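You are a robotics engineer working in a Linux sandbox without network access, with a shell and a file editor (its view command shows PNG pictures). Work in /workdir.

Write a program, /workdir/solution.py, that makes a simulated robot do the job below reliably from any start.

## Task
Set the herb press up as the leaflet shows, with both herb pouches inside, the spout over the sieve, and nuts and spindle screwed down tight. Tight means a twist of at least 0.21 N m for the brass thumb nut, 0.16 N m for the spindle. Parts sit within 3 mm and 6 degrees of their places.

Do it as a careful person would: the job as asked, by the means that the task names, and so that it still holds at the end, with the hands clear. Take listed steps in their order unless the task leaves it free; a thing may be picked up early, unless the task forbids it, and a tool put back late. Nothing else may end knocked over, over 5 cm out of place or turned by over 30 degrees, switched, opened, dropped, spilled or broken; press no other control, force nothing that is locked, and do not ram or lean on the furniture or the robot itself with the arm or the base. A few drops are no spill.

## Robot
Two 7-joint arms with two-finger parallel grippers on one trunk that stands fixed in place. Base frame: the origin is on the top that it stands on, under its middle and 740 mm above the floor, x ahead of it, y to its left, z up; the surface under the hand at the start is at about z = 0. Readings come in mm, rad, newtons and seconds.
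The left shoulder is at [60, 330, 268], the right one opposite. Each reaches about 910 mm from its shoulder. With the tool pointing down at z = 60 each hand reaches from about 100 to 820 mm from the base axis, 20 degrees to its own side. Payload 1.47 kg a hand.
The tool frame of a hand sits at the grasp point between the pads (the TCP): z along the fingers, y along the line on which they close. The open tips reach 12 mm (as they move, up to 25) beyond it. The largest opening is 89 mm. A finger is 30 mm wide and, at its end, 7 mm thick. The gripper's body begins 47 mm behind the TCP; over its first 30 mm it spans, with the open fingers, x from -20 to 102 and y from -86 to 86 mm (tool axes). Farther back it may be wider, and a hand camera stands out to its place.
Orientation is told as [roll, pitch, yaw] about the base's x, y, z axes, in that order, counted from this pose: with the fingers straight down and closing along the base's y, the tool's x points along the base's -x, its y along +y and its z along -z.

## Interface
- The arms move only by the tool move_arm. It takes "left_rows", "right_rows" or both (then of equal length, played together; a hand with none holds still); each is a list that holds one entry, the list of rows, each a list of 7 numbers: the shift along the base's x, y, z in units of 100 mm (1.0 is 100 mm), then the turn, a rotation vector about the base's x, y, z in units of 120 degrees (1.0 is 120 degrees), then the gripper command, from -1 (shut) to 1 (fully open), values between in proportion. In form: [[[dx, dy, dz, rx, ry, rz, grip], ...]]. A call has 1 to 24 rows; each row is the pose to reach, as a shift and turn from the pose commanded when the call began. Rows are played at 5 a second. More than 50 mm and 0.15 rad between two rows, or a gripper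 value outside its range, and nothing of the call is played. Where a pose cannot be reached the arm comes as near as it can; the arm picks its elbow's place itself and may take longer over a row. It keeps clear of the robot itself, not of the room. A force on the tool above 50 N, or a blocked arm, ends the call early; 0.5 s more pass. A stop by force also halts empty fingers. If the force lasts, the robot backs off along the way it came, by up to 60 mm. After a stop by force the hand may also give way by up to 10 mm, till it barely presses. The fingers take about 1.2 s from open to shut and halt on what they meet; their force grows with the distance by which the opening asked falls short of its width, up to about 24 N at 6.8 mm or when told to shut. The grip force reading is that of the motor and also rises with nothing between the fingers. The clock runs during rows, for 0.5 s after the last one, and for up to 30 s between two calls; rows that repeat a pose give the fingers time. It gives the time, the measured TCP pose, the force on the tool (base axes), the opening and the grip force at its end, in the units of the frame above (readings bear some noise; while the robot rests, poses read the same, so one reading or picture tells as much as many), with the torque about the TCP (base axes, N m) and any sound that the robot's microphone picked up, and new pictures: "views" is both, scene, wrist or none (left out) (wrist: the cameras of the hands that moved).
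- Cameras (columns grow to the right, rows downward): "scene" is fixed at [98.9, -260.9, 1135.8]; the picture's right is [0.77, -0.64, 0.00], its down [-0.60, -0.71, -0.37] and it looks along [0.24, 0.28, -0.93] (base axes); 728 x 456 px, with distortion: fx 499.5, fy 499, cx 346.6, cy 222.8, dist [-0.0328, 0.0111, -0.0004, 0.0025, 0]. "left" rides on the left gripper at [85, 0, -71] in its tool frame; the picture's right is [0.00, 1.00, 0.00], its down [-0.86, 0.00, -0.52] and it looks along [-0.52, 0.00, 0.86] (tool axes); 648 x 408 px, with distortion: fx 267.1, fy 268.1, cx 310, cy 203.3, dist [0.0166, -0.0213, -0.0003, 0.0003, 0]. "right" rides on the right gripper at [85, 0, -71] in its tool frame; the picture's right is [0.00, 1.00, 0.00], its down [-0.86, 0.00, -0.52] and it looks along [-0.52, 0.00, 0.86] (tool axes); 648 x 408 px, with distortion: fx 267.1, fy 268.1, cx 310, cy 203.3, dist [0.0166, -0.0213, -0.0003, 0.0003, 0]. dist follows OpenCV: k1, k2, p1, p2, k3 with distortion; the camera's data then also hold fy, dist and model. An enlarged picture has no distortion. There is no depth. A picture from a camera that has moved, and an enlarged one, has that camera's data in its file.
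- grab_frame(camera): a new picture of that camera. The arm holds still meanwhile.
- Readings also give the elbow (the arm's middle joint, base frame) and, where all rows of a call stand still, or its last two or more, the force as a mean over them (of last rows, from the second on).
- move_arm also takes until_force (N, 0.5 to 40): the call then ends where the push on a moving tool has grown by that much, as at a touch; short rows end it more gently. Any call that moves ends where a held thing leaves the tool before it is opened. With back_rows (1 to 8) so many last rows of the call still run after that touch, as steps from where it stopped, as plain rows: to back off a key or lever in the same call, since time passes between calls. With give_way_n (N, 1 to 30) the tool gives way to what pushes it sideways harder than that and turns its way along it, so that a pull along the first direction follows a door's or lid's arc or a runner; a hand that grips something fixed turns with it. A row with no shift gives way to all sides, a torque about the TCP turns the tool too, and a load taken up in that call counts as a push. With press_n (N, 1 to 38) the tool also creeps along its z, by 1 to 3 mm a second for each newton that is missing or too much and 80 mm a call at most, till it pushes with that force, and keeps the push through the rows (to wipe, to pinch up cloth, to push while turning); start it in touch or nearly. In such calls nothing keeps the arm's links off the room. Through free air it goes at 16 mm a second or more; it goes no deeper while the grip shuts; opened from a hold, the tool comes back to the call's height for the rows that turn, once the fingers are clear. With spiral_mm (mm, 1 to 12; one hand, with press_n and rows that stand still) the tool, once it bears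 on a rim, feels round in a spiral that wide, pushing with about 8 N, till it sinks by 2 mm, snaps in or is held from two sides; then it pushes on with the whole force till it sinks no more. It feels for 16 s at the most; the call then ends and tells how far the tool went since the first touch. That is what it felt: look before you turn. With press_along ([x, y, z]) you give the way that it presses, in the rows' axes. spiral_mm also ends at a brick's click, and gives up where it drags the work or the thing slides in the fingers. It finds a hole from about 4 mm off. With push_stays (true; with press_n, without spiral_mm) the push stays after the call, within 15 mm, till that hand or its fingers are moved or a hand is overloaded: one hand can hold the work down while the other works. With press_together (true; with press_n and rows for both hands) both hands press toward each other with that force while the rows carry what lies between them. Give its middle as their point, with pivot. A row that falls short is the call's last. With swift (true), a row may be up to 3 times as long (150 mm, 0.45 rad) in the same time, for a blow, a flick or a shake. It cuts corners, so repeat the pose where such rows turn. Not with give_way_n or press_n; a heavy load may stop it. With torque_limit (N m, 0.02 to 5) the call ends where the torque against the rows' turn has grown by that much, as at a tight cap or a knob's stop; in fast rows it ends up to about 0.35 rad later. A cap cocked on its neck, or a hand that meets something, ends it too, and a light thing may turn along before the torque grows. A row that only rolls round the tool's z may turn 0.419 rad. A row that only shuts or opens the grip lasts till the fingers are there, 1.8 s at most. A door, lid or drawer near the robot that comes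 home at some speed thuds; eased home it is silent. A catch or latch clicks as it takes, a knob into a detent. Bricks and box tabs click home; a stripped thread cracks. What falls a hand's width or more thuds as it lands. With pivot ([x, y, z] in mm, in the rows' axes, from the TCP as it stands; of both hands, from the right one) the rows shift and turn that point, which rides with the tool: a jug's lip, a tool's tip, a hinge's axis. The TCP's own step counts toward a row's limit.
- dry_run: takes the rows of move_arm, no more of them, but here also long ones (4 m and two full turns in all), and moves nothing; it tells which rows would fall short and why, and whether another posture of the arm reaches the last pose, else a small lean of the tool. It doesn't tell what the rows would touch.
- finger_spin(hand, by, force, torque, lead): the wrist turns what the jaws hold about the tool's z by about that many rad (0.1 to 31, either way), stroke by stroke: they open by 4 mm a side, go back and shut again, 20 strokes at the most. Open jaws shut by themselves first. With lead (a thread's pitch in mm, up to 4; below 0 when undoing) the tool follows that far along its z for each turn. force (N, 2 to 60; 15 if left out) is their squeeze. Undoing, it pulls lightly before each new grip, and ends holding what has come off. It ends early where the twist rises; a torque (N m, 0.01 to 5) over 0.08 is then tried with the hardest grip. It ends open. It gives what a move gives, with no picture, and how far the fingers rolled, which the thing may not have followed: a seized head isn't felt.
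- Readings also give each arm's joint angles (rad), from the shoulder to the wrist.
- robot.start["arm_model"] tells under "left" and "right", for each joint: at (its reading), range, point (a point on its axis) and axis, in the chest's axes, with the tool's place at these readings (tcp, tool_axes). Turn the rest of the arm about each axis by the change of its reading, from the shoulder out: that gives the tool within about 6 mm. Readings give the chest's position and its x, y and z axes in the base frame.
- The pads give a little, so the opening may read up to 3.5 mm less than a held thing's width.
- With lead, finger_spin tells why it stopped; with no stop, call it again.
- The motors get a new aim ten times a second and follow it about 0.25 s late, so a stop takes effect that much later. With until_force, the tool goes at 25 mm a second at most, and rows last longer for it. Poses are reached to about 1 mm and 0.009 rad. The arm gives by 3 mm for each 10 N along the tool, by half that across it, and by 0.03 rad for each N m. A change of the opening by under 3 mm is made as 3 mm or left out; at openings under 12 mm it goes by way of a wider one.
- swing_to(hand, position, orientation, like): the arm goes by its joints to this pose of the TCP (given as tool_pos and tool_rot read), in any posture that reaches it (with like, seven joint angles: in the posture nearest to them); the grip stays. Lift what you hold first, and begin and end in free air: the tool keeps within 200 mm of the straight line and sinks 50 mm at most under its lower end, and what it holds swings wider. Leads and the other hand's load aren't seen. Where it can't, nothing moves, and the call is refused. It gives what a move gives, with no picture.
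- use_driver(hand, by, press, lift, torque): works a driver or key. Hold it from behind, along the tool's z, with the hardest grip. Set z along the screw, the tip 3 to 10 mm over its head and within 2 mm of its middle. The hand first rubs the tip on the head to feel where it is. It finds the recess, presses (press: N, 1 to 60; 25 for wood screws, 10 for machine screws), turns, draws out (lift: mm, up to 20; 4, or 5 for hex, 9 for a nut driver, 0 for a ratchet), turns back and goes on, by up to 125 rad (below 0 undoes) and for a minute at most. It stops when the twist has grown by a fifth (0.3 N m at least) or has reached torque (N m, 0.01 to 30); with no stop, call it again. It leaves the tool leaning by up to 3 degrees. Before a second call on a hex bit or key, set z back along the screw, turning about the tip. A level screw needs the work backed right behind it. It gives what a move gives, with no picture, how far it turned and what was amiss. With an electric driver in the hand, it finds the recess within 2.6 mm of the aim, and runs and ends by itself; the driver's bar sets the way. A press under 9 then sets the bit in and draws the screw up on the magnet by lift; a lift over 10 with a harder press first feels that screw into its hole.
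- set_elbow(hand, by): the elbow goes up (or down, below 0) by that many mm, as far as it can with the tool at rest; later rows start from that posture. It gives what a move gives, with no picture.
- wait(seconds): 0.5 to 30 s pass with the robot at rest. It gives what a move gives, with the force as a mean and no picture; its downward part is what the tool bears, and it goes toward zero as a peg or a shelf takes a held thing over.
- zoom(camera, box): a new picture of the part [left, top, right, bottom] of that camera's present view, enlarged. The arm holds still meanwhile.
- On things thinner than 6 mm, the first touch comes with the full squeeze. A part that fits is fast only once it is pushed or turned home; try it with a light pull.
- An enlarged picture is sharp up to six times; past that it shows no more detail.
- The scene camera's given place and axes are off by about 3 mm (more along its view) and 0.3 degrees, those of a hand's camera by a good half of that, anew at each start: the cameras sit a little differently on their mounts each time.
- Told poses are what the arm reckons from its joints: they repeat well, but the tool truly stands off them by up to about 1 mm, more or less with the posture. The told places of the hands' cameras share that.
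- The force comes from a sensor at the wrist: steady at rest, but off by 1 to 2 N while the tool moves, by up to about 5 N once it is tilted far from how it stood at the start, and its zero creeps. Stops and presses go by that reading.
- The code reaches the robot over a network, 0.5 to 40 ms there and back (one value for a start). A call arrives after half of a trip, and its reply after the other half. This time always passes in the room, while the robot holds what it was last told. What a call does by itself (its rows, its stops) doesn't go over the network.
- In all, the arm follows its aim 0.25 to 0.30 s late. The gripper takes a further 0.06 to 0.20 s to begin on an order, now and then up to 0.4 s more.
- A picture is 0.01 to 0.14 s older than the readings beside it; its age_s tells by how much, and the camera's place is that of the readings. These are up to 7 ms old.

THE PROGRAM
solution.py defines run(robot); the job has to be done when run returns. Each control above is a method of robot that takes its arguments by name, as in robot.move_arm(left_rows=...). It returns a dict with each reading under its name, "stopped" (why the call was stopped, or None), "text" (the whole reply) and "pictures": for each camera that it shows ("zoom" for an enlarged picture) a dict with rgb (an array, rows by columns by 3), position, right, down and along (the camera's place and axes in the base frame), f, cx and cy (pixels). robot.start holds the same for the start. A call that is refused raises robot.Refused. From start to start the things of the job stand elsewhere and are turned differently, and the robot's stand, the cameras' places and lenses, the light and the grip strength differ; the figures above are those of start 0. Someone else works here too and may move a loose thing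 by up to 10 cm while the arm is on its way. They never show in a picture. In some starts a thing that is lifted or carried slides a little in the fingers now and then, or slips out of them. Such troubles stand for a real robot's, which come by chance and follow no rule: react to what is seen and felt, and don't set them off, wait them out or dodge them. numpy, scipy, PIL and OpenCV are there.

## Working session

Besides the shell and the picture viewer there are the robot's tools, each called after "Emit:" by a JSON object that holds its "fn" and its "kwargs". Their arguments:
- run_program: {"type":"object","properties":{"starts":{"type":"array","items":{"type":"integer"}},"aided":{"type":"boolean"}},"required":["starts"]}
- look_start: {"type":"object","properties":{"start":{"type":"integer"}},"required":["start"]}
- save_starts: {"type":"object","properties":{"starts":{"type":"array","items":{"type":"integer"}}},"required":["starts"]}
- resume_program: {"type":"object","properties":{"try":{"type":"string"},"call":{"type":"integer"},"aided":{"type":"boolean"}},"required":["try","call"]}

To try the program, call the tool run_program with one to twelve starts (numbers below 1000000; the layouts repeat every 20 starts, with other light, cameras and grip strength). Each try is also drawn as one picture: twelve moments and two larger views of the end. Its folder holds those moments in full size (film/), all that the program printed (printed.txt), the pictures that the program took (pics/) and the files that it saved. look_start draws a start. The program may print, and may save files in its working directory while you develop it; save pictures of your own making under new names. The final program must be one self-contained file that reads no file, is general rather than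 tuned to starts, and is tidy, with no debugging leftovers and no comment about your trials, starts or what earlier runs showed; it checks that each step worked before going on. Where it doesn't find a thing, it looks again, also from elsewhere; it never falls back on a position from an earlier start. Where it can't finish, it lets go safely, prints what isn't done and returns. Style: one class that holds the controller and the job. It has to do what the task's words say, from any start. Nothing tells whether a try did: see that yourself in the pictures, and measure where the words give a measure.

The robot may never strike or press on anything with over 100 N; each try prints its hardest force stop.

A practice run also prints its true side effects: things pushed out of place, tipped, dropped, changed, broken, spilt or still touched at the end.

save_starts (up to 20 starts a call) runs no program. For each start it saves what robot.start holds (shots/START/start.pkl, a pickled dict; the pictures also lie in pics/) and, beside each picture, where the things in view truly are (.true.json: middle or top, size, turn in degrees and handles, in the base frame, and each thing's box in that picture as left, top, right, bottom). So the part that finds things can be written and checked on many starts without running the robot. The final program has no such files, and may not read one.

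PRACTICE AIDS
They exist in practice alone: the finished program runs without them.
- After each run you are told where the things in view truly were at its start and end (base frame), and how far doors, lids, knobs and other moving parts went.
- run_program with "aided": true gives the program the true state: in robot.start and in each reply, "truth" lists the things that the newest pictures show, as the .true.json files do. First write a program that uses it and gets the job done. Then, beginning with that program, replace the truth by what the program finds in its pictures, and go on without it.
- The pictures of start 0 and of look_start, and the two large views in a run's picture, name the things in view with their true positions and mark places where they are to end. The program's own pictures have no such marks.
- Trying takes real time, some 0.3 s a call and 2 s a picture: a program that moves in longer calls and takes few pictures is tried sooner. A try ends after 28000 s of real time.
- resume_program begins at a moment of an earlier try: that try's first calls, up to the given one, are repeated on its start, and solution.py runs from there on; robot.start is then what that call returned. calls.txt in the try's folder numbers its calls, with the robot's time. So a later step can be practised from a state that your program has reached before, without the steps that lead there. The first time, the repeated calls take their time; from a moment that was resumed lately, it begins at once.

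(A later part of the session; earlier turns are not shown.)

```bash
cd /workdir; cat src/14_steps.py src/20_arm.py
```

```text
def at(x, y, z, yaw=0.0):
    return pose(yawed(yaw), (x, y, z))


def twists(count):
    return [at(0, 0, 0, 2 * np.pi * k / count) for k in range(count)]


# How parts are held: the width between the fingers, how far over the part's foot their tips stay, by how much
# they open to let go, and in how many ways round its axis the part is the same to them.
HOLDS = {kind: Rec(width=width, tip=tip, release=release, twists=twists(count))
         for kind, (width, tip, release, count) in {
             "beaker": (44, 17, 11, 18), "sieve": (46.8, 10.5, 11, 18), "pan": (5, 10, 11, 1),
             "disc": (49, 4, 4.5, 18), "sleeve": (58, 38, 11, 18), "pouch": (46.2, 9, 11, 18),
             "plunger": (22, 19, 11, 18), "crossbar": (28, 2.5, 11, 2), "nut": (29.4, 4.5, 11, 18),
             "spindle": (46, 71, 14, 6)}.items()}


# Where a part can be gripped when it does not stand: heights on its axis, each with the part's width there.
WAISTS = {"beaker": ((18, 44), (9, 44), (27, 44)), "sieve": ((15, 46.8), (11.5, 46.8)), "disc": ((4.5, 49), (1, 49), (7, 49)),
          "sleeve": ((31, 58), (45, 58), (17, 58)), "pouch": ((10, 46.2),), "plunger": ((25, 22), (31, 22), (4, 50)),
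          "nut": ((10.5, 29.4), (7.5, 29.4), (13.5, 29.4)), "spindle": ((79, 50), (49, 11))}


def upright_grasps(kind, tilts=(0.0,)):
    """Grasps on a part that stands upright, with the tool leaning by the tilts about the closing line."""
    hold, grasps = HOLDS[kind], []
    if kind == "pan":
        spots = [at(0, 0, 0, a) @ at(0, side, 0) for a in np.arange(0, 6.2, np.pi / 8) for side in (44, -44)]
        spots = [spot for spot in spots if spot[0, 3] < 30]
    else:
        spots = [at(0, 0, 0, np.pi / 2 if kind == "crossbar" else 0)]
    for spot, tilt in itertools.product(spots, tilts):
        corner = 0 if kind == "pan" else np.clip(45 * tilt, -9, 9)     # leaning fingers grip near their lower corner
        edge = pose(turn([0, tilt, 0]), (hold.tip + (15 - abs(corner)) * abs(np.sin(tilt))) * UP)
        tool = spot @ edge @ pose(DOWNWARD, (-corner, 0, tip_reach(hold.width)))
        grasps.append(Rec(tool=tool, width=hold.width, cost=6 * abs(tilt)))
    return grasps


def slant_grasp(height, width, slant, cost, depth=10.0, corner=0.0):
    """A grasp across a round part, the fingers pointing by the slant away from its foot.

    That height of the part's axis lies so deep between the pads, and so far from their middle toward a corner.
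    """
    tool = pose(turn([0, slant, 0]), height * UP) @ pose(DOWNWARD, (0, 0, 0)) @ at(-corner, 0, depth - tip_reach(width))
    return Rec(tool=tool, width=width, cost=cost)


# The lying spindle is stood up by its knob's rim. Where the rim has no room beside it, it is pinched by its faces.
KNOB_GRASPS = [slant_grasp(*WAISTS["spindle"][0], side * slant, rank + 2 * (side > 0))
               for rank, slant in enumerate((0.8, 1.0, 0.6, 1.2)) for side in (1, -1)]
KNOB_PINCHES = [Rec(tool=at(0, 0, 79, roll) @ pose(turn([0, -np.pi / 2, 0]), (9 + tip_reach(15), 0, 0)) @ at(0, 0, 0, side),
                    width=15, cost=1.5 + abs(roll)) for roll in (0, 0.3, -0.3) for side in (np.pi / 2, -np.pi / 2)]


@functools.cache
def turning_grasps(kind):
    """All slanting grasps that leave a part free of the hand's body; the less firm, the higher their cost."""
    grasps = []
    for (rank, (height, width)), (depth, corner) in itertools.product(
            enumerate(WAISTS[kind]), ((10, 0), (8, 7), (8, -7), (5, 10), (5, -10))):
        for slant in np.radians(np.arange(-170, 180, 10)):
            grasp = slant_grasp(height, width, slant, 0.5 * rank + 0.02 * corner ** 2, depth, corner)
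            points = apply(grasp.tool, np.vstack(hand_points(round(width + 6))))
            if min(distance_to(solid, points).min() for solid in SHAPES[kind].solids) > 2:
                grasps.append(grasp)
    return grasps + (KNOB_PINCHES if kind == "spindle" else [])


def grasps_between(kind, place, rest):
    """For each width of the part, the best grasps with which it can be taken as it lies and laid down in that rest."""
    ends = [[end @ twist for twist in twists_of(kind, end)[:2]] for end in (place, rest)]

    def cost(grasp):
        tools = [[way @ grasp.tool for way in end] for end in ends]
        return grasp.cost + sum(min([(np.pi - lean(tool)) ** 2 for tool in end if from_above(tool, grasp.width)],
                                    default=np.inf) for end in tools)

    grasps = sorted((grasp for grasp in turning_grasps(kind) if cost(grasp) < np.inf), key=cost)
    return [[grasp for grasp in grasps if grasp.width == width][:10] for width in dict.fromkeys(g.width for g in grasps)]


def landings(kind):
    """The ways to lay a part down, the nearest to its usual one first. From a lean it settles upright."""
    shape = SHAPES[kind]
    if kind == "spindle":
        return shape.rests[:1]
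    leans = ((0.3, 4), (1.2, 20)) if kind == "disc" else ((0.3, 4),)
    return (shape.rests[:1] + [shifted(tipped(shape.bounds, shape.middle, tilt), gap * UP) for tilt, gap in leans]
            + [shifted(rest, 4 * UP) for rest in shape.rests[1:]])


def from_above(tool, width):
    """Whether the hand at this pose points down rather than sideways and stays off the bench."""
    heights = [points @ tool[2, :3] + tool[2, 3] for points in hand_points(round(width))]
    return lean(tool) > 1.9 and min(map(np.min, heights[:4])) > 1 and min(map(np.min, heights[4:])) > 4


def twists_of(kind, place):
    """The turns about its axis in which a part can be gripped: a lying one only with the fingers side by side."""
    if abs(place[2, 2]) > 0.98:
        return HOLDS[kind].twists
    return [at(0, 0, 0, np.arctan2(place[2, 1], place[2, 0]) + half) for half in (0, np.pi)]


def make_step(seat, mouth, slack, support, ways=18, drop=0.0, aside=0.0, base="frame", thread=None):
    """Where a part goes, from the base, in so many ways round its axis.

    Its foot meets the support at the height of the mouth. It is let go drop over its seat, or up to slack higher.
    While its seat is sighted it waits aside by so much.
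    """
    return Rec(seat=seat, seats=[seat @ twist for twist in twists(ways)], depth=mouth - seat[2, 3] - drop,
               slack=slack, support=support, drop=drop, aside=aside, base=base, thread=thread)


# A thread's pitch, the twist to tighten it with, and from what height over its seat the part may begin to bear.
NUT_THREAD = Rec(pitch=1.25, torque=0.28, bears=0.8)
SPINDLE_THREAD = Rec(pitch=4.0, torque=0.23, bears=3.0)

# Sideways shifts with which a part is tried on its seat.
PECKS = np.array([np.zeros(3)] + [yawed(k * np.pi / 3)[0] for k in (0, 3, 1, 4, 2, 5)])
HOVER = 24.0
STEPS = {
    "beaker": make_step(at(BEAKER_X, 0, 14.5), 18, 1.8, "frame", aside=-15),
    "sieve": make_step(at(BEAKER_X, 0, 41), 50.5, 3, "beaker", aside=-15),
    "pan": make_step(at(0, 0, 65.2, np.pi), 69, 2.2, "frame", ways=1),
    "disc": make_step(at(0, 0, 69.2), 75.5, 1.8, "pan", drop=2.6),
    "sleeve": make_step(at(0, 0, 69.5), 78.5, 3, "disc"),
    "pouch 1": make_step(at(0, 0, 78.6), 131.5, 2, "sleeve", drop=47),
    "pouch 2": make_step(at(0, 0, 98.6), 131.5, 2, "sleeve", drop=27),
    "plunger": make_step(at(0, 0, 118.6), 131.5, 5, "sleeve"),
    "crossbar": make_step(at(0, 0, 165), 190, 2.5, "frame", ways=2, aside=45),
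    "nut 1": make_step(at(0, -POST_Y, 181), 190, 3, "frame", drop=7, thread=NUT_THREAD),
    "nut 2": make_step(at(0, POST_Y, 181), 190, 3, "frame", drop=7, thread=NUT_THREAD),
    "spindle": make_step(at(0, 0, 156), 183, 6, "crossbar", drop=21, thread=SPINDLE_THREAD),
}
INTO_HOLE = make_step(at(0, 0, 4), 30, 8, "block", base="block")


class HerbPress:
    """Assembles the herb press with whichever arm suits each step."""

    def __init__(self, robot):
        self.robot = robot
        self.reading = robot.start
        self.chains = {hand: self.zero_chain(hand) for hand in HANDS}
        self.grip = {hand: 1.0 for hand in HANDS}
        self.mount = {hand: np.eye(4) for hand in HANDS}
        self.load = {hand: None for hand in HANDS}
        self.aim = {hand: self.tool(hand) for hand in HANDS}
        self.lens = {hand: Rec(seat=np.linalg.inv(self.tool(hand)) @ camera_pose(picture), focal=picture["f"],
                               centre=np.array([picture["cx"], picture["cy"]]),
                               size=np.array(picture["rgb"].shape[1::-1]), offset=np.zeros(3), rows=0.6 * np.eye(7)[3:6])
                     for hand, picture in robot.start["pictures"].items() if hand in HANDS}
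        self.places = {}
        self.last_seen = {}
        self.in_press = []
        self.off_centre = set()
        self.blocked = []
        self.held = None
        self.solids = {"mast": [cylinder(48, (0, 90), x=-5), box((-110, 78), (-26, 26), (70, 125)),
                                cylinder(24, (0, 640), frame=pose(turn([0, -0.253, 0]), [-6, 0, 110])),
                                box((-210, -50), (-90, 90), (690, 900))]}
        self.rng = np.random.default_rng(0)

    # ------------------------------------------------------------------ arm model

    def zero_chain(self, hand):
        """The arm's joint axes, tool and covering balls with all joints at zero."""
        model = self.robot.start["arm_model"][hand]
        points = np.array(model["point"], float) + self.robot.start["chest position"]
        axes = np.array(model["axis"], float)
        axes /= np.linalg.norm(axes, axis=1, keepdims=True)
        tool = pose(Rotation.from_matrix(np.array(model["tool_axes"]).T).as_matrix(),
                    np.add(model["tcp"], self.robot.start["chest position"]))
        for i, angle in enumerate(model["at"]):
            back = turn(-angle * axes[i])
            undo = pose(back, points[i] - back @ points[i])
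            points[i:], axes[i:], tool = apply(undo, points[i:]), axes[i:] @ back.T, undo @ tool
        mirror = [1, -1 if hand == "left" else 1, 1]
        return Rec(points=points, axes=axes, tool=tool, limits=np.array(model["range"], float),
                   balls=points[0] + ARM_BALLS[:, 1:4] * mirror, sense=np.sign(axes[6] @ tool[:3, 2]))

    def links(self, hand, joints):
        """For each row of joint angles the poses of base and links; the last one is the tool's."""
        chain = self.chains[hand]
        poses = np.tile(np.eye(4), (len(joints), 9, 1, 1))
        for i in range(7):
            step = np.tile(np.eye(4), (len(joints), 1, 1))
            step[:, :3, :3] = turn(joints[:, i:i + 1] * chain.axes[i])
            step[:, :3, 3] = chain.points[i] - step[:, :3, :3] @ chain.points[i]
            poses[:, i + 1] = poses[:, i] @ step
        poses[:, 8] = poses[:, 7] @ chain.tool
        return poses

    def solve(self, hand, targets, seeds, keep_swivel=True):
        """Joint angles for tool poses, and which of them are reached well inside the joints' ranges."""
        chain, joints = self.chains[hand], np.array(seeds, float)
        for _ in range(30):
            poses = self.links(hand, joints)
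            error = np.hstack([(targets[:, :3, 3] - poses[:, 8, :3, 3]) / 300,
                               turn_between(poses[:, 8, :3, :3], targets[:, :3, :3])])
            reached = np.abs(error).max(1) < 3e-4
            if reached.all():
                break
            axes = np.einsum("nkij,kj->nki", poses[:, :7, :3, :3], chain.axes)
            points = np.einsum("nkij,kj->nki", poses[:, :7, :3, :3], chain.points) + poses[:, :7, :3, 3]
            rates = np.concatenate([np.cross(axes, poses[:, 8:, :3, 3] - points) / 300, axes], 2)
            if keep_swivel:
                rates[:, 2] = 0
            normal = np.swapaxes(rates, 1, 2) @ rates + 1e-3 * np.eye(6)
            step = (rates @ np.linalg.solve(normal, error[..., None]))[..., 0]
            joints += step / np.maximum(1, np.abs(step).max(1, keepdims=True) / 0.5)
        joints = (joints + np.pi) % (2 * np.pi) - np.pi
        inside = ((joints > chain.limits[:, 0] + 0.07) & (joints < chain.limits[:, 1] - 0.07)).all(1)
        return joints, reached & inside & (joints[:, 3] > 0.62)

    def postures(self, hand, targets, swivels):
        """Elbow-up postures for each tool pose and each angle of the upper arm's roll joint."""
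        chain = self.chains[hand]
        targets = np.repeat(targets, len(swivels), 0)
        wrist = targets[:, :3, 3] - 247 * targets[:, :3, 2] - chain.points[0]
        bearing = np.arctan2(wrist[:, 1], wrist[:, 0])
        heading = np.arctan2(-targets[:, 0, 1], targets[:, 1, 1])
        seeds = np.tile([0, -0.2, 0, 2.0, 0, 1.3, 0], (len(targets), 1))
        seeds[:, 2] = np.tile(swivels, len(targets) // len(swivels))
        seeds[:, 0] = bearing * chain.axes[0, 2] - seeds[:, 2]
        seeds[:, 6] = (bearing - heading) * chain.axes[0, 2] - np.pi
        return self.solve(hand, targets, seeds)

    def ball_centres(self, hand, poses):
        links = poses[:, ARM_BALLS[:, 0].astype(int)]
        return np.einsum("nkij,kj->nki", links[..., :3, :3], self.chains[hand].balls) + links[..., :3, 3]

    def outline(self, hand, joints):
        """Centres and radii of balls that cover arm and hand, for each row of joint angles."""
        poses = self.links(hand, joints)
        centres = HAND_BALLS[:, :3] @ np.swapaxes(poses[:, 8, :3, :3], 1, 2) + poses[:, 8:, :3, 3]
        return (np.concatenate([self.ball_centres(hand, poses), centres], 1),
                np.concatenate([ARM_BALLS[:, 4], HAND_BALLS[:, 3]]))

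    def cloud(self, tools, opening, load):
        """Points all over hand and load for each tool pose; those of the finger ends come first."""
        local = np.vstack(hand_points(round(opening)) + [surface_points(solid, 14) for solid in load or []])
        return local @ np.swapaxes(tools[:, :3, :3], 1, 2) + tools[:, None, :3, 3]

    def clearance(self, hand, joints, opening, load=None, ignore=(), alone=False):
        """For each row of joint angles, how far arm, hand and load stay from all that is known.

        With alone, only the other arm's column and shoulder count, for the rest of it can make way.
        """
        if len(joints) > 200:
            return np.concatenate([self.clearance(hand, part, opening, load, ignore, alone)
                                   for part in np.array_split(joints, len(joints) // 200 + 1)])
        poses = self.links(hand, joints)
        balls, radii = self.ball_centres(hand, poses), ARM_BALLS[:, 4] + ARM_MARGIN
        points = self.cloud(poses[:, 8], opening, load)
        first = sum(map(len, hand_points(round(opening))[:4])) if "bench" in ignore else 0
        least = np.minimum((balls[:, 4:, 2] - radii[4:]).min(1), points[:, first:, 2].min(1))
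        for name, solids in self.solids.items():
            for solid in solids if name not in ignore else []:
                least = np.minimum(least, (distance_to(solid, balls[:, 4:]) - radii[4:]).min(1))
                near = distance_to(solid, poses[:, 8, :3, 3]) < 230
                least[near] = np.minimum(least[near], distance_to(solid, points[near]).min(1))
        if alone:
            centres, sizes = self.chains[OTHER[hand]].points[0] + PARKED_BALLS[:, :3], PARKED_BALLS[:, 3]
        else:
            (centres,), sizes = self.outline(OTHER[hand], self.joints(OTHER[hand])[None])
        return np.min([least, ball_gap(points[:, ::4], 0, balls[:, :9], radii[:9]),
                       ball_gap(balls[:, 17:], radii[17:], balls[:, :7], ARM_BALLS[:7, 4]),
                       ball_gap(balls, radii, centres, sizes + ARM_MARGIN),
                       ball_gap(points[:, ::4], 0, centres, sizes + ARM_MARGIN)], axis=0)

    def rate(self, hand, routes, opening, load=None, ignore=(), alone=False):
        """The best posture for each route (a row of tool poses): its joints all along, its clearance and its cost."""
        routes, count = np.array(routes), len(SWIVELS)
        joints, valid = self.postures(hand, routes[:, 0], SWIVELS)
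        index, track = np.nonzero(valid)[0] // count, joints[valid][:, None]
        for step in range(1, routes.shape[1]):
            if len(index):
                joints, valid = self.solve(hand, routes[index, step], track[:, -1], keep_swivel=False)
                index, track = index[valid], np.concatenate([track, joints[:, None]], 1)[valid]
        if not len(index):
            return []
        gaps = self.clearance(hand, track.reshape(-1, 7), opening, load, ignore, alone).reshape(len(index), -1)
        costs = (np.maximum(0, 1 - gaps / 22) ** 2).max(1) * 12 + (np.maximum(0, 1 - gaps / 45) ** 2).mean(1) * 2
        costs += 0.3 * np.abs(track[:, 0, 2]) + 0.12 * np.abs(track[:, 0] - self.joints(hand)).sum(1)
        spare = np.minimum(track - self.chains[hand].limits[:, 0], self.chains[hand].limits[:, 1] - track)
        costs += 4 * np.maximum(0, 1 - spare / 0.25).max((1, 2))
        costs += self.rng.uniform(0, 0.3, len(costs))
        best = [min(np.nonzero(index == i)[0], key=costs.__getitem__) for i in np.unique(index)]
        options = [Rec(hand=hand, index=index[i], route=routes[index[i]], joints=track[i], gap=gaps[i].min(),
                       cost=costs[i]) for i in best]
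        return sorted((option for option in options if option.gap > 2), key=lambda option: option.cost)

    # ------------------------------------------------------------------ motion

    def call(self, name, **arguments):
        try:
            reply = getattr(self.robot, name)(**arguments)
        except self.robot.Refused as refusal:
            raise RuntimeError(f"{name} was refused: {refusal}") from refusal
        self.trace("  call", name, reply) if reply.get("stopped") else None
        if "t" in reply and "left_tool_pos" in reply:
            self.reading = reply
        return reply

    def joints(self, hand):
        return np.array(self.reading[hand + "_joint angles"], float)

    def tool(self, hand):
        axes = Rotation.from_euler("xyz", self.reading[hand + "_tool_rot"]).as_matrix() @ DOWNWARD
        return pose(axes, self.reading[hand + "_tool_pos"])

    def opening(self, hand):
        return self.reading[hand + "_grip_width"]

    def force(self, hand):
        return np.array(self.reading[hand + "_ft_force"], float)

    def play(self, hand, steps, **options):
        """Play (shift, rotation vector) steps with the present grip. False if something stopped them."""
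        rows = [[*map(float, np.divide(shift, 100)), *map(float, np.divide(spin, 2 * np.pi / 3)), self.grip[hand]]
                for shift, spin in steps]
        stopped = self.call("move_arm", **{hand + "_rows": [rows]}, **options)["stopped"]
        shift, spin = steps[-1]
        aim = pose(turn(spin) @ self.aim[hand][:3, :3], self.aim[hand][:3, 3] + shift)
        astray = np.linalg.norm(aim[:3, 3] - self.tool(hand)[:3, 3]) > 6
        self.aim[hand] = self.tool(hand) if stopped or astray or "press_n" in options else aim
        return not stopped

    def nudge(self, hand, shift, spin=(0, 0, 0), step=25.0, swing=0.12, **options):
        """Move the tool along a straight line, by step mm and swing rad a row if the call has rows enough."""
        shift, spin = np.asarray(shift, float), np.asarray(spin, float)
        count = int(np.ceil(np.clip(max(np.linalg.norm(shift) / step, np.linalg.norm(spin) / swing), 1, 23)))
        shares = [(k + 1) / count for k in range(count)] + [1.0]
        return self.play(hand, [(shift * share, spin * share) for share in shares], **options)

    def wrist(self, hand):
        """How far the wrist has rolled about the tool's z, in the sense that tightens."""
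        return self.joints(hand)[6] * self.chains[hand].sense

    def roll(self, hand, angle, pitch=0.0, **options):
        """Roll the tool about its z, following a thread of that pitch. False if something stopped it."""
        half = self.aim[hand][:3, 2] * angle / 2
        return all(self.nudge(hand, half * pitch / (2 * np.pi), half, swing=0.36, **options) for _ in range(2))

    def glide(self, hand, target, **options):
        """Move the tool straight to a pose that its camera has given. False if it does not get there."""
        aim = shifted(self.aim[hand], self.lens[hand].offset)
        return (self.nudge(hand, target[:3, 3] - aim[:3, 3], turn_between(aim[:3, :3], target[:3, :3]), **options)
                and np.linalg.norm((self.tool(hand) - target)[:3, 3]) < 5)

    def set_opening(self, hand, opening):
        self.grip[hand] = float(np.clip(2 * opening / FULL_OPENING - 1, -1, 1))
        self.nudge(hand, (0, 0, 0))

    def lifted(self, hand, postures, height):
        """The postures with the tool brought up to at least that height, where the arm can do so."""
        tools = self.links(hand, postures)[:, 8]
        tools[:, 2, 3] = np.maximum(tools[:, 2, 3], height)
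        joints, valid = self.solve(hand, tools, postures)
        return np.where(valid[:, None], joints, postures)

    def find_way(self, hand, goal):
        """Joint-space waypoints to the goal: straight, else over the top, else by a detour."""
        start, opening, load = self.joints(hand), self.opening(hand), self.load[hand]

        def measure(joints):
            """Clearance, height of the lowest point over the travel floor, and where the hand is, seen from above."""
            lowest = self.cloud(self.links(hand, joints)[:, 8], opening, load)[..., 2].min(1)
            return (self.clearance(hand, joints, opening, load), lowest - TRAVEL_FLOOR,
                    self.outline(hand, joints)[0][:, -len(HAND_BALLS):, :2])

        def clear(margin, *stops):
            """Whether the way keeps the margin. Near tight ends it need only widen as the hand moves aside."""
            for first, last in zip(stops, stops[1:]):
                gaps, heights, spots = measure(np.linspace(first, last, int(np.abs(last - first).max() / 0.035) + 2))
                aside = np.linalg.norm(spots[:, None] - end_spots, axis=3).max(2)
                needed = np.maximum(end_gaps + 0.15 * aside, np.minimum(end_gaps + aside, 5)).min(1) - 2
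                if (gaps < np.minimum(needed, margin)).any() or \
                        (heights < np.minimum((end_heights + aside).min(1) - 2, 18)).any():
                    return False
            return True

        end_gaps, end_heights, end_spots = measure(np.array([start, goal]))
        require(end_gaps[1] > 0, f"the {hand} arm has no room where it is to go")
        if clear(18, start, goal):
            return [goal]
        limits = self.chains[hand].limits
        for margin, detours in ((18, 0), (18, 40), (10, 0), (6, 120)):
            for height in (140, 190, 240, 290, 350, 420):
                first, last = self.lifted(hand, np.array([start, goal]), height)
                if not clear(margin, last, goal):
                    continue
                if load and not detours:        # a load stays low for as long as it can
                    vias = start + np.outer((0.7, 0.5, 0.3), last - start)
                    low = self.links(hand, vias)[:, 8]
                    low[:, 2, 3] = self.tool(hand)[2, 3]
                    vias, valid = self.solve(hand, low, vias)
                    for via in vias[valid]:
                        if clear(margin, start, via, last):
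                            return [via, last, goal]
                if not clear(margin, start, first):
                    continue
                if not detours and clear(margin, first, last):
                    return [first, last, goal]
                vias = (first + last) / 2 + self.rng.normal(size=(detours + 1, 7)) * [.4, .4, .4, .4, .2, .3, .6]
                vias = np.clip(vias, limits[:, 0] + 0.12, limits[:, 1] - 0.12)
                vias = vias[self.clearance(hand, vias, opening, load) > margin]
                for via in sorted(vias, key=lambda q: np.abs(2 * q - first - last).sum())[:detours // 8]:
                    if clear(margin, first, via, last):
                        return [first, via, last, goal]
        raise RuntimeError(f"the {hand} arm finds no clear way")

    def carry(self, hand, joints):
        """Follow the way to a near posture at a gentle pace, so that a load that slips is not flung."""
        def steps(count):
            tools = self.links(hand, np.linspace(self.joints(hand), joints, count + 1))[:, 8]
            return np.stack([(tools - self.aim[hand])[:, :3, 3], turn_between(self.aim[hand][:3, :3], tools[:, :3, :3])], 1)

        count = int(np.ceil((np.linalg.norm(np.diff(steps(20), axis=0), axis=2) * 20 / [24, 0.13]).max()))
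        if count > 18:
            self.carry(hand, (self.joints(hand) + joints) / 2)
            return self.carry(hand, joints)
        require(self.play(hand, steps(count)[1:]), f"the {hand} arm was stopped on its way")

    def travel(self, hand, goal):
        """Swing to a posture along a checked way."""
        for waypoint in self.find_way(hand, goal):
            start = self.joints(hand)
            change = np.abs(waypoint - start)
            count = int(np.ceil(max(change[:6].max() / 0.7, change[6] / 2.0))) if change.max() > 0.01 else 0
            for k in range(count):
                joints = start + (waypoint - start) * (k + 1) / count
                if self.load[hand]:
                    self.carry(hand, joints)
                    if np.abs(self.joints(hand) - joints).max() < 0.08:
                        continue
                tool = self.links(hand, joints[None])[0, 8]
                angles = Rotation.from_matrix(tool[:3, :3] @ DOWNWARD).as_euler("xyz")
                stopped = self.call("swing_to", hand=hand, position=tool[:3, 3].tolist(),
                                    orientation=angles.tolist(), like=joints.tolist())["stopped"]
                self.aim[hand] = self.tool(hand) if stopped else tool
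                require(not stopped, f"the {hand} arm was stopped on its way")

    def make_way(self, hand, postures):
        """Park the other arm clear of the hand's way through these postures, unless it is clear already."""
        other, stops = OTHER[hand], np.vstack([self.joints(hand), postures])
        way = np.vstack([np.linspace(start, end, 6) for route in (stops, self.lifted(hand, stops, 290))
                         for start, end in zip(route, route[1:])])
        centres, radii = self.outline(hand, way)
        swivel, tilt, bearing, bend = self.rng.uniform((-1.4, -0.8, -1.6, 0.9), (1.4, 0.4, 1.0, 2.4), (500, 4)).T
        now = self.joints(other)
        joints = np.column_stack([bearing - swivel, tilt, swivel, bend, 0 * tilt, np.pi - tilt - bend, now[6] + 0 * tilt])
        joints = np.vstack([now, joints[self.clearance(other, joints, self.opening(other)) > 22]])
        balls, sizes = self.outline(other, joints)
        gaps = np.min([ball_gap(balls[:, 4:], sizes[4:], some, radii) for some in centres], axis=0)
        costs = 12 * np.abs(joints - now).sum(1) - np.minimum(gaps, 110) + 0.3 * np.maximum(0, 300 - balls[:, -2, 2])
        for i in np.argsort(costs)[:8] if gaps[0] < 70 else ():
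            try:
                return self.travel(other, joints[i])
            except RuntimeError:
                continue

    def go(self, hand, postures):
        """Clear the way for all the postures and swing to the first."""
        self.make_way(hand, postures)
        self.travel(hand, postures[0])
```

```bash
cd /workdir; cat src/30_survey.py src/40_sight.py; cat dev/tail_common.py dev/t_job.py dev/t_pouch.py
```

```text
    # ------------------------------------------------------------------ looking

    def note(self, name, place):
        self.places[name], self.last_seen[name] = place, apply(place, SHAPES[kind_of(name)].middle)
        self.solids[name] = placed(place, SHAPES[kind_of(name)].solids)

    def forget(self, name):
        self.places.pop(name, None)
        self.solids.pop(name, None)

    def screens(self, *but):
        """All known solids but those of the named things."""
        return [solid for name, solids in self.solids.items() if name not in but for solid in solids]

    def learn_seat(self, hand, camera):
        """A camera's told place is its seat on the tool plus a steady offset from the tool's reading: tell them apart."""
        lens, tool = self.lens[hand], self.tool(hand)
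        lens.rows = np.vstack([lens.rows, np.hstack([tool[:3, :3], np.eye(3), (camera - tool)[:3, 3:]])])
        lens.seat[:3, 3], lens.offset = np.linalg.lstsq(lens.rows[:, :6], lens.rows[:, 6], rcond=None)[0].reshape(2, 3)

    def snap(self, hand, window):
        """A shot of that window of the hand camera's view."""
        picture = self.call("zoom", camera=hand, box=[round(float(v)) for v in window])["pictures"]["zoom"]
        shot = make_shot(picture, self.mount[hand])
        self.learn_seat(hand, shot.told)
        shot.hand, shot.tool = hand, shot.told @ np.linalg.inv(self.lens[hand].seat)
        shot.screens = placed(shot.tool, hand_solids(self.opening(hand))[:-2])
        self.keep("snap", shot, picture)
        return shot

    def look(self, hand, points, margin=14):
        """A shot that is filled by the points, with a margin in mm."""
        lens = self.lens[hand]
        view = Rec(camera=self.tool(hand) @ lens.seat, focal=lens.focal, centre=lens.centre)
        pixels = project(view, (points[:, None] + margin * np.vstack([np.eye(3), -np.eye(3)])).reshape(-1, 3))
        low, high = pixels.min(0).clip(0, lens.size), pixels.max(0).clip(0, lens.size)
        finest = lens.focal / np.linalg.norm(points.mean(0) - view.camera[:3, 3]) / 3.5     # 3.5 pixels a mm
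        size = lens.size * np.clip(((high - low) / lens.size).max(), min(max(finest, 0.25), 1), 1)
        corner = ((low + high - size) / 2).clip(0, lens.size - size)
        return self.snap(hand, [*corner, *(corner + size)])

    def overview(self, hand, y, near, jitter=0.0):
        """Two wide shots from high above, of the bench near the robot or of its far part."""
        x, z, pitch = (320, 350, 0.55) if near else (360, 380, 0.0)
        origin = np.array([x, y, z]) + jitter * self.rng.uniform(-1, 1, 3) * [1, 1, 0]
        routes = [[pose(yawed(a) @ turn([0, pitch, 0]) @ DOWNWARD, origin)] for a in np.linspace(-0.45, 0.45, 7)]
        self.solids["anything"] = [box((100, 700), (-700, 700), (0, 165))]
        options = self.rate(hand, routes, self.opening(hand), alone=True)
        try:
            require(options, "no posture")
            self.go(hand, options[0].joints)
        except RuntimeError:
            return []
        finally:
            del self.solids["anything"]
        width, height = self.lens[hand].size
        return [self.snap(hand, [left * width, 0, (left + 0.57) * width, 0.64 * height]) for left in (0, 0.43)]

    def overviews(self, jitter=0.0):
        sides = {"right": -230, "left": self.places["frame"][1, 3] + 270}
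        return [shot for near in (False, True) for hand in sides for shot in self.overview(hand, sides[hand], near, jitter)]

    def find(self, shots, names, least=0.5, lost=None):
        """Find the named things in the shots, the surest first. Gives the names that are still missing.

        Things of the lost kind may have tumbled.
        """
        for name in names:
            self.forget(name)
        screens = self.screens() + [cylinder(68, (0, 90), *chain.points[0, :2]) for chain in self.chains.values()]
        bench = grid((380, 720, 0), 3) + [380, 40, 0]
        block = bench[distance_to(self.solids["block"][0], bench) < 1] if "block" in self.solids else bench[:0]
        for solid in screens:
            bench = bench[distance_to(solid, bench + 5 * UP) > 10]
        found = [sighting for kind in dict.fromkeys(map(kind_of, names))
                 for rests, spots in ((SHAPES[kind].rests[:None if kind == lost else 1], bench), (SHAPES[kind].perches, block))
                 for rest in rests for shot in shots for sighting in sightings(shot, kind, rest, spots, screens)]
        missing = list(names)
        while found := [s for s in found if s.score > least and s.kind in map(kind_of, missing)]:
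            best = max(found, key=lambda sighting: sighting.score)
            name = next(name for name in missing if kind_of(name) == best.kind)
            self.note(name, best.place)
            self.trace("found", name, self.last_seen[name], round(np.degrees(lean(best.place))), round(best.score, 2))
            missing.remove(name)
            found = [s for s in found if s is not best and not overlaps(s, best.kind, best.place)]
        return missing

    def find_fixture(self, shots, kind):
        """Find the leaflet or the block, which stand to the right of the press. False if no shot shows it."""
        shape, screens, results = SHAPES[kind], self.screens(kind), []
        guess = apply(self.places["frame"], FIXTURES[kind].near)
        for shot in shots:
            if in_view(shot, guess[None]).all():
                place = search(shot, shape, [pose(yawed(a), guess) for a in np.arange(-0.14, 0.15, 0.02)],
                               FIXTURES[kind].reach, 3, screens)
                place = fit([shot], shape, place, (4, 4, 0.5, 0.002, 0.002, 0.03), screens)
                score, share = judge(shot, shape, place, screens)
                results.append((score * min(1, 2 * share), place))
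        score, place = max(results, key=lambda result: result[0], default=(0, None))
        if score > 0.5:
            self.trace("found", kind, place[:3, 3], round(score, 2))
            self.note(kind, place)
        return score > 0.5

    def calibrate(self, hand):
        """Learn the camera's seat on the hand from shots of the frame with the wrist rolled three ways."""
        frame, shape, screens = self.places["frame"], SHAPES["frame"], self.screens("frame")
        routes = [[frame @ pose(yawed(a) @ DOWNWARD, (-15, 0, 250))] for a in np.arange(0, 6.2, 0.8)]
        options = self.rate(hand, routes, self.opening(hand), alone=True)
        require(options, f"the {hand} arm cannot reach the press")
        joints, shots = options[0].joints[0].copy(), []
        for roll in np.array([2.1, 0, -2.1]) * np.copysign(1, self.joints(hand)[6]):
            joints[6] = roll
            self.go(hand, joints[None])
            shots.append(self.look(hand, apply(frame, shape.bounds[shape.bounds[:, 2] < 70]), 4))
        guesses = [shifted(frame, z * UP) for z in np.arange(-9, 10, 1.5)]
        seen = [fit([shot], shape, search(shot, shape, guesses, (12, 12, 0), 1.5, screens),
                    (3, 3, 3, 0.01, 0.01, 0.02), screens) for shot in shots]
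        rates = np.vstack([np.hstack([np.eye(3)[:, :2], -shot.camera[:3, :3]]) for shot in shots])
        x, y, *offset = np.linalg.lstsq(rates, np.concatenate([place[:3, 3] for place in seen]), rcond=None)[0]
        frame = pose(yawed(np.mean([heading(place) for place in seen])), (x, y, 0))
        for shot in shots:
            shot.camera = shot.camera @ pose(np.eye(3), offset)
        for _ in range(2):
            frame = fit(shots, shape, frame, (3, 3, 0.2, 0.002, 0.002, 0.01), screens, (2, 2, 2, 0.005, 0.005, 0.005))
        scores = [judge(shot, shape, frame, screens)[0] for shot in shots]
        self.trace("calibrated", hand, frame[:3, 3], turn_between(np.eye(3), frame[:3, :3]) * 57.3, np.round(scores, 2))
        [self.keep("calib", shot, [("frame", frame)]) for shot in shots]
        require(np.mean(scores) > 0.6, f"the {hand} camera does not make out the frame")
        self.mount[hand] = np.linalg.inv(shots[0].told) @ shots[0].camera
        self.trace("mount", self.mount[hand][:3, 3], turn_between(np.eye(3), self.mount[hand][:3, :3]) * 57.3)
        self.note("frame", pose(yawed(heading(frame)), frame[:3, 3] * [1, 1, 0]))

    def survey(self):
        """Find the press and what stands round it, calibrate both cameras on it, and find the parts."""
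        shots = []
        self.solids["room"] = [box((-2000, 2000), (480, 1200), (0, 2000))]
        for hand, y in (("right", -230), ("right", -60), ("left", 200)):
            shots += self.overview(hand, y, near=False)
            if not self.find(shots[-2:], ["frame"], 0.55):
                break
        require("frame" in self.places, "the press frame was not found")
        self.solids["room"] = placed(self.places["frame"], ROOM)
        shots += self.overview("right", -230, near=True)
        for near in (False, True):
            shots += self.overview("left", self.places["frame"][1, 3] + 270, near)
        for kind in FIXTURES:
            found = self.find_fixture(shots, kind) or self.find_fixture(self.overviews(60), kind)
            require(found, f"the {kind} was not found")
        for hand in HANDS:
            self.persist(self.calibrate, hand)
        for shot in shots:
            shot.camera = shot.told @ self.mount[shot.hand]
        self.find_fixture(shots, "block")
        if self.find(shots, list(STEPS)):
            self.find(shots + self.overviews(70), list(STEPS))

    # ------------------------------------------------------------------ close looks

    def sight(self, shot, name, guesses, reach, spread, screens, pivot=None):
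        """The place of a thing that the shot shows near one of the guesses, and how well it shows there."""
        shape = SHAPES[kind_of(name)]
        if name == "pan":       # only its small lugs and spout tell how it is turned
            guesses = [guess @ at(0, 0, 0, a) for guess in guesses for a in np.arange(-0.14, 0.15, 0.02)]
        place = search(shot, shape, guesses, (reach, reach, 0), reach / 7, screens)
        spread = (*spread[:5], spread[5] if shape.turns or abs(place[2, 2]) < 0.98 else 1e-4)
        place = fit([shot], shape, place, spread, screens, pivot=pivot)
        self.keep("sight", shot, [(name, place)])
        return place, judge(shot, shape, place, screens)[0]

    def sight_base(self, shot, base, screens):
        """Where the shot shows the frame or the block. What is in the press is noted as moving with the frame."""
        known = self.places[base]
        seen, score = self.sight(shot, base, [known], 3.5 if base == "frame" else 7, (1.5, 1.5, 0.7, 0.002, 0.002, 0.01),
                                 screens + self.screens(base))
        self.trace("  ", base, seen[:3, 3] - known[:3, 3], round(score, 2))
        if score < 0.5:
            return known
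        moved = at(*seen[:2, 3], 0, heading(seen)) @ np.linalg.inv(known)
        for name in [base] + (self.in_press if base == "frame" else []):
            self.note(name, moved @ self.places[name])
        return seen

    def sight_part(self, shot, name):
        """Where the shot shows a loose part that was known before, or None."""
        known, screens = self.places[name], self.screens(name)
        if lean(known) > 0.2:
            tilt, reach = (0.1, 14) if name == "spindle" else (0.01, 7)
            guesses = swivelled(SHAPES[kind_of(name)], known, np.arange(-0.12, 0.13, 0.03))
            place, score = self.sight(shot, name, guesses, reach, (3, 3, 1.5, tilt, tilt, 0.1), screens)
            if name == "spindle" and lean(known) < 2:
                knob, bearing = apply(place, SHAPES[name].middle), np.arctan2(-place[1, 2], -place[0, 2])
                guesses = [at(*knob[:2], 0, bearing + yaw) @ rest
                           for yaw in np.arange(-0.14, 0.15, 0.02) for rest in SHAPES["threaded"].rests]
                place, score = self.sight(shot, "threaded", guesses, 4.9, (1, 1, 0.7, 0.02, 0.02, 0.02), screens)
        elif name == "spindle":
            hole = apply(self.sight_base(shot, "block", []), 17 * UP)
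            guesses = [at(*hole[:2], 4, heading(known) + a) for a in np.arange(-0.5, 0.55, 0.1)]
            place = search(shot, SHAPES[name], guesses, (8, 8, 0), 1, screens)
            slant = turn(np.cross(UP, place[:3, 3] - hole) / 66)
            guess = pose(slant, hole - slant @ hole) @ at(*hole[:2], 4, heading(place))
            place, score = self.sight(shot, name, [guess], 0.7, (0.4, 0.4, 0.7, 0.05, 0.05, 0.1), screens, hole)
        else:
            tilt = 0.05 if lean(known) > 0.03 else 0.003
            place, score = self.sight(shot, name, [known], 8.4, (3, 3, 1, tilt, tilt, 0.06), screens)
        self.trace("   seen", place[:3, 3], place[:3, 3] - known[:3, 3], round(lean(place), 3), round(score, 2))
        return place if score > 0.4 else None

    def sight_load(self, shot):
        """Where the shot shows the held part: as it was gripped, unless it has slid or swung in the fingers."""
        held, spread = self.held, (1.5, 1.5, 1.2, 0.03, 0.03, 0.03)
        kind = "threaded" if held.name == "spindle" and abs(held.place[2, 2]) < 0.95 else kind_of(held.name)
        rolls = np.arange(-0.5, 0.55, 0.1) if kind == "spindle" else [0]
        place, score = self.sight(shot, kind, [shot.tool @ held.place @ at(0, 0, 0, a) for a in rolls], 2.1, spread, [])
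        pads = shot.tool @ raised(12)
        swung = [shifted(pads @ pose(turn([0, swing, 0]), (0, 0, 0)) @ np.linalg.inv(pads) @ place, -4 * UP)
                 for swing in np.arange(-0.3, 0.31, 0.015 if kind == "threaded" else 0.05)]
        slid = search(shot, SHAPES[kind], swung, (8, 0, 8), 0.8, axes=pads[:3, :3])
        other, other_score = self.sight(shot, kind, [slid], 0.7, spread, [])
        self.trace("   alternative", round(score, 2), round(other_score, 2), (other - place)[:3, 3]) if other_score > score + 0.03 else None
        if other_score > score + 0.1:
            place, score = other, other_score
        change = np.linalg.inv(shot.tool) @ place
        self.trace("   load", change[:3, 3] - held.place[:3, 3], turn_between(held.place[:3, :3], change[:3, :3]) * 57.3, round(score, 2))
        require(score > 0.42, "it does not show in the fingers")
        held.place = change
        self.load[held.hand] = placed(change, SHAPES[kind_of(held.name)].solids)
        return place

    def seat_of(self, name):
        """A part's place in the press, centred on the part that takes it."""
        step = STEPS[name]
        seat = self.places["frame"] @ step.seat
        if step.support in self.in_press:
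            seat[:2, 3] = self.places[step.support][:2, 3]
        return seat

    def sight_seated(self, hand, name, heights, reach, spread):
        """Look for a part at these heights over its seat and note it there. False if it does not show."""
        shape = SHAPES[kind_of(name)]
        self.note(name, self.seat_of(name))
        shot = self.look(hand, np.vstack([apply(self.places[name] @ raised(z), shape.bounds) for z in heights]
                                         + [apply(self.places["frame"], ring(50, 65)[0])]), 8)
        error = raised(self.sight_base(shot, "frame", [])[2, 3])
        seat, screens = error @ self.seat_of(name), self.screens(name)
        if kind_of(name) == "pouch":
            top = apply(seat, shape.patch[0])
            yellow = sample(shot.colour, project(shot, top)[None])[0, in_view(shot, top, screens), 2] > 0.14
            self.trace("   seated", name, yellow.sum(), len(yellow))
            return len(yellow) > 10 and yellow.mean() > 0.85
        rolls = np.arange(0, 1, 0.13) if name == "spindle" else [0]
        seen, score = self.sight(shot, name, [seat @ at(0, 0, z, a) for z in heights for a in rolls], reach, spread, screens)
        self.note(name, np.linalg.inv(error) @ seen)
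        self.trace("   seated", name, self.off_seat(name)[:3, 3], turn_between(np.eye(3), self.off_seat(name)[:3, :3]) * 57.3, round(score, 2))
        return score > 0.42

    def sight_screwed(self, hand, name):
        """How high a part stands over its seat on its thread."""
        heights = np.arange(-4 * STEPS[name].thread.bears, STEPS[name].drop + 6, 1.5)
        for attempt in range(3):
            hand = self.hover_seat(name) if attempt else hand
            if self.sight_seated(hand, name, heights, 0.7, (0.4, 0.4, 2, 0.02, 0.02, 0.1)):
                return self.off_seat(name)[2, 3]
        return None

    def off_seat(self, name):
        return np.linalg.inv(self.places["frame"] @ STEPS[name].seat) @ self.places[name]

    def hover(self, spot, heights):
        """Bring whichever hand suits to where its camera sees a spot from above. Gives that hand."""
        routes = [[at(*spot[:2], z, a) @ pose(turn([0, tilt, 0]) @ DOWNWARD, (back * (spot[2] - z), 0, 0))]
                  for a in np.arange(0, 6.2, 0.5) for z in heights for tilt, back in ((0, 0), (0.3, 0), (0, 0.3))]
        options = [option for hand in HANDS for option in self.rate(hand, routes, self.opening(hand), alone=True)[:1]]
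        require(options, "no arm reaches over it")
        option = min(options, key=lambda option: option.cost)
        self.go(option.hand, option.joints)
        return option.hand

    def hover_seat(self, name):
        seat = self.seat_of(name)[:3, 3]
        return self.hover(seat + self.rng.uniform(-25, 25, 3), (max(seat[2] + 130, 240),))

    def find_below(self, name, least):
        """Look for a part, however it lies, from over the spot where it was last seen. False if it does not show."""
        kind, spot, before = kind_of(name), self.last_seen[name] * [1, 1, 0], self.places.get(name)
        try:
            shape, hand = SHAPES[kind], self.hover(spot, (240, 290))
        except RuntimeError:
            return before is not None
        wide = self.look(hand, spot[None], 150)
        if self.find([wide], [name], least, kind):
            return False
        close = self.look(hand, self.last_seen[name][None], 65)
        if self.find([wide, close], [name], least, kind):
            return False
        place = self.places[name]
        if shape.marks is not None and abs(place[2, 2]) > 0.9 and self.last_seen[name][2] < 20:
            faces = [at(*place[:2, 3], 0) @ shape.rests[i] for i in (0, -1)]
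            plain, marked = sorted(faces, key=lambda face: apply(face, shape.marks)[0, 0, 2])
            score = edge_score(close, apply(marked, shape.marks), grid((2.5, 2.5, 0), 0.5)).max()
            self.trace("   marks", round(score, 2))
            self.note(name, marked if score > 0.4 else plain)
        elif kind == "disc" and before is not None and place[:3, 2] @ before[:3, 2] < 0:
            self.note(name, turned_over(shape, place))      # on its edge, its outline does not tell the faces apart
        return True

    def look_for(self, name):
        """Find a part again: from over the spot where it was, else all over the bench."""
        loose = [other for other in STEPS if other not in self.in_press]
        for jitter, least in ((0, 0.55), (20, 0.46), (90, 0.4)):
            if jitter:
                self.find(self.overviews(jitter), loose, lost=kind_of(name))
            if name in self.last_seen and self.find_below(name, least):
                return
        raise RuntimeError(f"the {name} was not found")


# ---- dev only
import time, pickle, json, traceback
np.set_printoptions(precision=2, suppress=True, linewidth=200)
T0=time.time()
def dump(name,obj): pickle.dump(obj,open(name+'.pkl','wb'))
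KEPT=[]; LOG=[]
def _trace(self,*a):
    a=list(a)
    if a and isinstance(a[-1],dict): a[-1]=str(a[-1].get('stopped'))[:160]
    LOG.append(f"{self.reading['t']:.0f} "+' '.join(str(x) for x in a))
    open('log.txt','a').write(LOG[-1]+'\n')
def _keep(self,tag,shot,what):
    if tag=='snap':
        shot.index=len(KEPT)
        KEPT.append(dict(pic=what,tool=shot.tool,w=self.opening(shot.hand),hand=shot.hand,mount=self.mount[shot.hand].copy(),items=[],t=self.reading['t'],places=dict(self.places),held=self.held and dict(vars(self.held),place=self.held.place.copy())))
        _trace(self,'  [shot',shot.index,']')
    else:
        KEPT[shot.index]['items']+=what; KEPT[shot.index]['mount']=np.linalg.inv(shot.told)@shot.camera
HerbPress.trace=_trace; HerbPress.keep=_keep
def save_state(self,tag):
    import os
    if not os.path.exists('state_'+tag+'.pkl'): dump('state_'+tag,dict({k:v for k,v in vars(self).items() if k!='robot'},reading={k:v for k,v in self.reading.items() if k!='pictures'}))
def resumed(robot):
    import glob
    for f in sorted(glob.glob('/workdir/runs/*/state_*.pkl'),reverse=True):
        S=pickle.load(open(f,'rb'))
        if 'reading' in S and abs(S['reading']['t']-robot.start['t'])<0.3 and np.allclose(S['reading']['left_tool_pos']+S['reading']['right_tool_pos'],robot.start['left_tool_pos']+robot.start['right_tool_pos'],atol=0.6):
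            self=HerbPress.__new__(HerbPress); vars(self).update(S); self.robot=robot; self.reading=robot.start
            for n,P in list(self.places.items()): self.note(n,P)
            print('resumed',f); return self
    raise SystemExit('no state')
def truly(self,*words):
    r=self.call('grab_frame',camera='scene')
    return [(t['name'],t['centre'],t.get('tilt'),t.get('yaw')) for t in r.get('truth',[]) if any(w in t['name'] for w in words)]
def probe(self,hand,name):
    """turn in small steps and read the twist"""
    self.set_opening(hand,0); self.call('wait',seconds=0.5); out=[(self.opening(hand),self.reading[hand+'_moment'][2])]; z0=self.reading[hand+'_moment'][2]
    for k in range(8):
        self.play(hand,[((0,0,0),(0,0,-0.012))]*3); out.append(round(self.reading[hand+'_moment'][2],3))
        if abs(self.reading[hand+'_moment'][2])>0.32: break
    self.trace('   probe',out,self.force(hand))
HerbPress.probe=probe
_install=HerbPress.install
def install(self,name):
    save_state(self,name); return _install(self,name)
HerbPress.install=install
_tighten=HerbPress.tighten
def tighten(self,name):
    save_state(self,'tighten '+name); return _tighten(self,name)
HerbPress.tighten=tighten
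def run(robot):
    self=HerbPress(robot)
    try: self.run()
    except Exception as e: print(traceback.format_exc()[-500:])
    dump('kept',KEPT); print('real',round(time.time()-T0))
def run(robot):
    self=resumed(robot); name=self.in_press[-1]; F=self.places['frame']
    hand=min(HANDS,key=lambda h:np.linalg.norm((self.tool(h)-F)[:2,3])); seat=F@STEPS[name].seat; top=apply(seat,20*UP)
    def tr(): return [(t['name'][-6:],t['centre']) for t in self.call('grab_frame',camera=hand).get('truth',[]) if 'pouch' in t['name'] or 'sleeve' in t['name']]
    axes=self.tool(hand)[:3,:3]
    def view(back,z=240):
        self.glide(hand,shifted(self.tool(hand),(z-self.tool(hand)[2,3])*UP))
        self.glide(hand,pose(axes,top*[1,1,0]+z*UP-back*axes[:,0]))
        shot=self.look(hand,np.vstack([apply(seat,SHAPES['pouch'].bounds),apply(F,ring(50,65)[0])]),8)
        e=raised(self.sight_base(shot,'frame',[])[2,3]); s=e@self.places['frame']@STEPS[name].seat
        P,sc=self.sight(shot,name,[s],3.5,(1,1,.2,.001,.001,.1),self.screens(name)); off=(P-s)[:3,3]*[1,1,0]
        print('view',back,off,round(sc,2),len(KEPT)-1); return off
    print(tr())
    for back in (0,35,85): view(back)
    off=view(60)
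    self.set_opening(hand,0); tip=tip_reach(0)
    over=pose(axes,top+off/2+(tip+5)*UP)
    self.glide(hand,shifted(over,(240-over[2,3])*UP)); print(self.glide(hand,over,until_force=3),self.tool(hand)[:3,3],self.force(hand))
    print(self.nudge(hand,-9*UP,step=1,until_force=2),self.tool(hand)[:3,3]-over[:3,3],self.force(hand))
    print(self.nudge(hand,-off,step=0.6,press_n=2),self.tool(hand)[:3,3]-over[:3,3],self.force(hand))
    self.nudge(hand,60*UP); self.set_opening(hand,57)
    view(60); view(0); print(tr()); dump('kept',KEPT)
```

```bash
cd /workdir; cat dev/an35.py dev/po_set.py dev/lg.sh dev/errs.sh; cat runs/021*/printed.txt | head -40; ls runs | tail -20
```

```text
exec(open('/workdir/dev/vz.py').read())
D=pickle.load(open('/workdir/dev/po.pkl','rb')); S=SHAPES['pouch']; res={}
sh=grid((4,4,0),.3); sh=sh[np.linalg.norm(sh,axis=1)<4]
for d in D:
    s=shot_of(d,d['mount']); F=dict(d['items'])['frame']; P=d['places']; mv=at(*F[:2,3],F[2,3],heading(F))@np.linalg.inv(P['frame'])
    scr=placed(mv@P['sleeve'],SHAPES['sleeve'].solids); seat=F@STEPS[f"pouch {d['k']}"].seat; T=d['tool'][:2,:2]
    for R in (22.3,22.8):
      rim=apply(seat,ring(R,18)); ok=in_view(s,rim[0],scr); E=edge_score(s,rim[:,ok],sh,0.2)
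      for r in (0.8,1.5,2.2):
        inner=apply(seat,ring(R-r,18)[0]); inner=inner[in_view(s,inner,scr)]; I=sample(s.areas[1],project(s,inner+sh[:,None])).mean(1)
        for w in (0,1,2,4): res.setdefault((R,r,w),[]).append([d['k'],*(sh[(E-w*I).argmax()][:2]-d['e'])@T])
for key,M in res.items():
    M=np.array(M); print(key,*[f"{M[M[:,0]==k,1:].mean(0)} {M[M[:,0]==k,1:].std(0)} {np.linalg.norm(M[M[:,0]==k,1:],axis=1).max():.1f} |" for k in (1,2)])
exec(open('/workdir/dev/vz.py').read())
E19={0:[(-2,-1),(2,-1)],10:[(0,0),(2,0)],16:[(-1,-1),(2,0)],17:[(0,1),None],2:[(0,1),(0,-2)],5:[(-1,-3),(-2,-1)],7:[(0,3),(-2,2)],8:[(-1,-3),None],9:[(-1,2),(2,-1)],11:[(-1,0),(-3,1)],13:[(-1,2),(-2,1)]}
E20={1:[(1,-1),(1,1)],23:[(-1,2),(1,1)],26:[(1,-1),(-1,2)],32:[(1,1),(1,1)],34:[(1,-1),(1,-2)],35:[(-1,-1),(-1,-2)],38:[(-1,0),(-2,0)],39:[(-1,2),None],30:[(-3,0),(0,1)],36:[(-3,-1),(-3,-1)],37:[(2,-1),(-3,-1)]}
out=[]
for r,END in (('019',E19),('020',E20)):
  for n in END:
    K=pickle.load(open(f'/workdir/runs/{r}_start{n}/kept.pkl','rb'))
    for k in (1,2):
        i=max(i for i,d in enumerate(K) if d['held'] and d['held']['name']==f'pouch {k}'); e=END[n][k-1]
        if e: out.append(dict(K[i+1],e=np.array(e),k=k,run=f'{r}_{n}'))
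    del K
pickle.dump(out,open('/workdir/dev/po.pkl','wb'))
#!/bin/bash
# lg.sh run from-pattern [count]
sed -n "/$2/,\$p" /workdir/runs/$1/log.txt | sed 's/the force on the tool changed by as much.*/touch/; s/call move_arm stopped in //; s/ \+/ /g' | awk '/\[shot/{printf "%s ", $3; next}{print}' | cut -c1-${4:-260} | head -${3:-100}
#!/bin/bash
# errs.sh run [before] [after]
sed 's/the force on the tool changed by as much.*/touch/; s/call move_arm stopped in //; s/; the commanded.*//; s/ \+/ /g' /workdir/runs/$1/log.txt | awk '/\[shot/{printf "%s ", $3; next}{print}' | grep -v "found .* 0 0\.[789]" | grep -B${2:-5} -A${3:-12} "ERROR" | cut -c1-${4:-190}
resumed /workdir/runs/020_start37/state_pouch 2.pkl
[('sleeve', [346.0, -110.0, 101.0]), (' pouch', [461.0, -135.0, 10.0]), (' pouch', [348.0, -111.0, 89.0])]
view 0 [ 3.07 -1.11  0.  ] 0.63 0
view 35 [ 1.1 -2.   0. ] 0.57 1
view 85 [ 1.48 -1.37 -0.  ] 0.6 2
view 60 [ 1.78 -0.63  0.  ] 0.6 3
True [ 346.6 -110.5  128.1] [-0.3 -0.2  0.1]
False [ 0.54  0.33 -4.56] [-0.6 -0.3  0.8]
True [-1.36  1.03 -4.66] [ 0.3 -0.8  2.6]
view 60 [ 0.63 -0.13 -0.  ] 0.65 4
view 0 [ 0.65 -0.91 -0.  ] 0.69 5
[('sleeve', [346.0, -110.0, 101.0]), (' pouch', [461.0, -135.0, 10.0]), (' pouch', [346.0, -111.0, 89.0])]
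019_start16
019_start17
019_start2
019_start5
019_start7
019_start8
019_start9
020_start1
020_start23
020_start24
020_start26
020_start30
020_start32
020_start34
020_start35
020_start36
020_start37
020_start38
020_start39
021_start37
```

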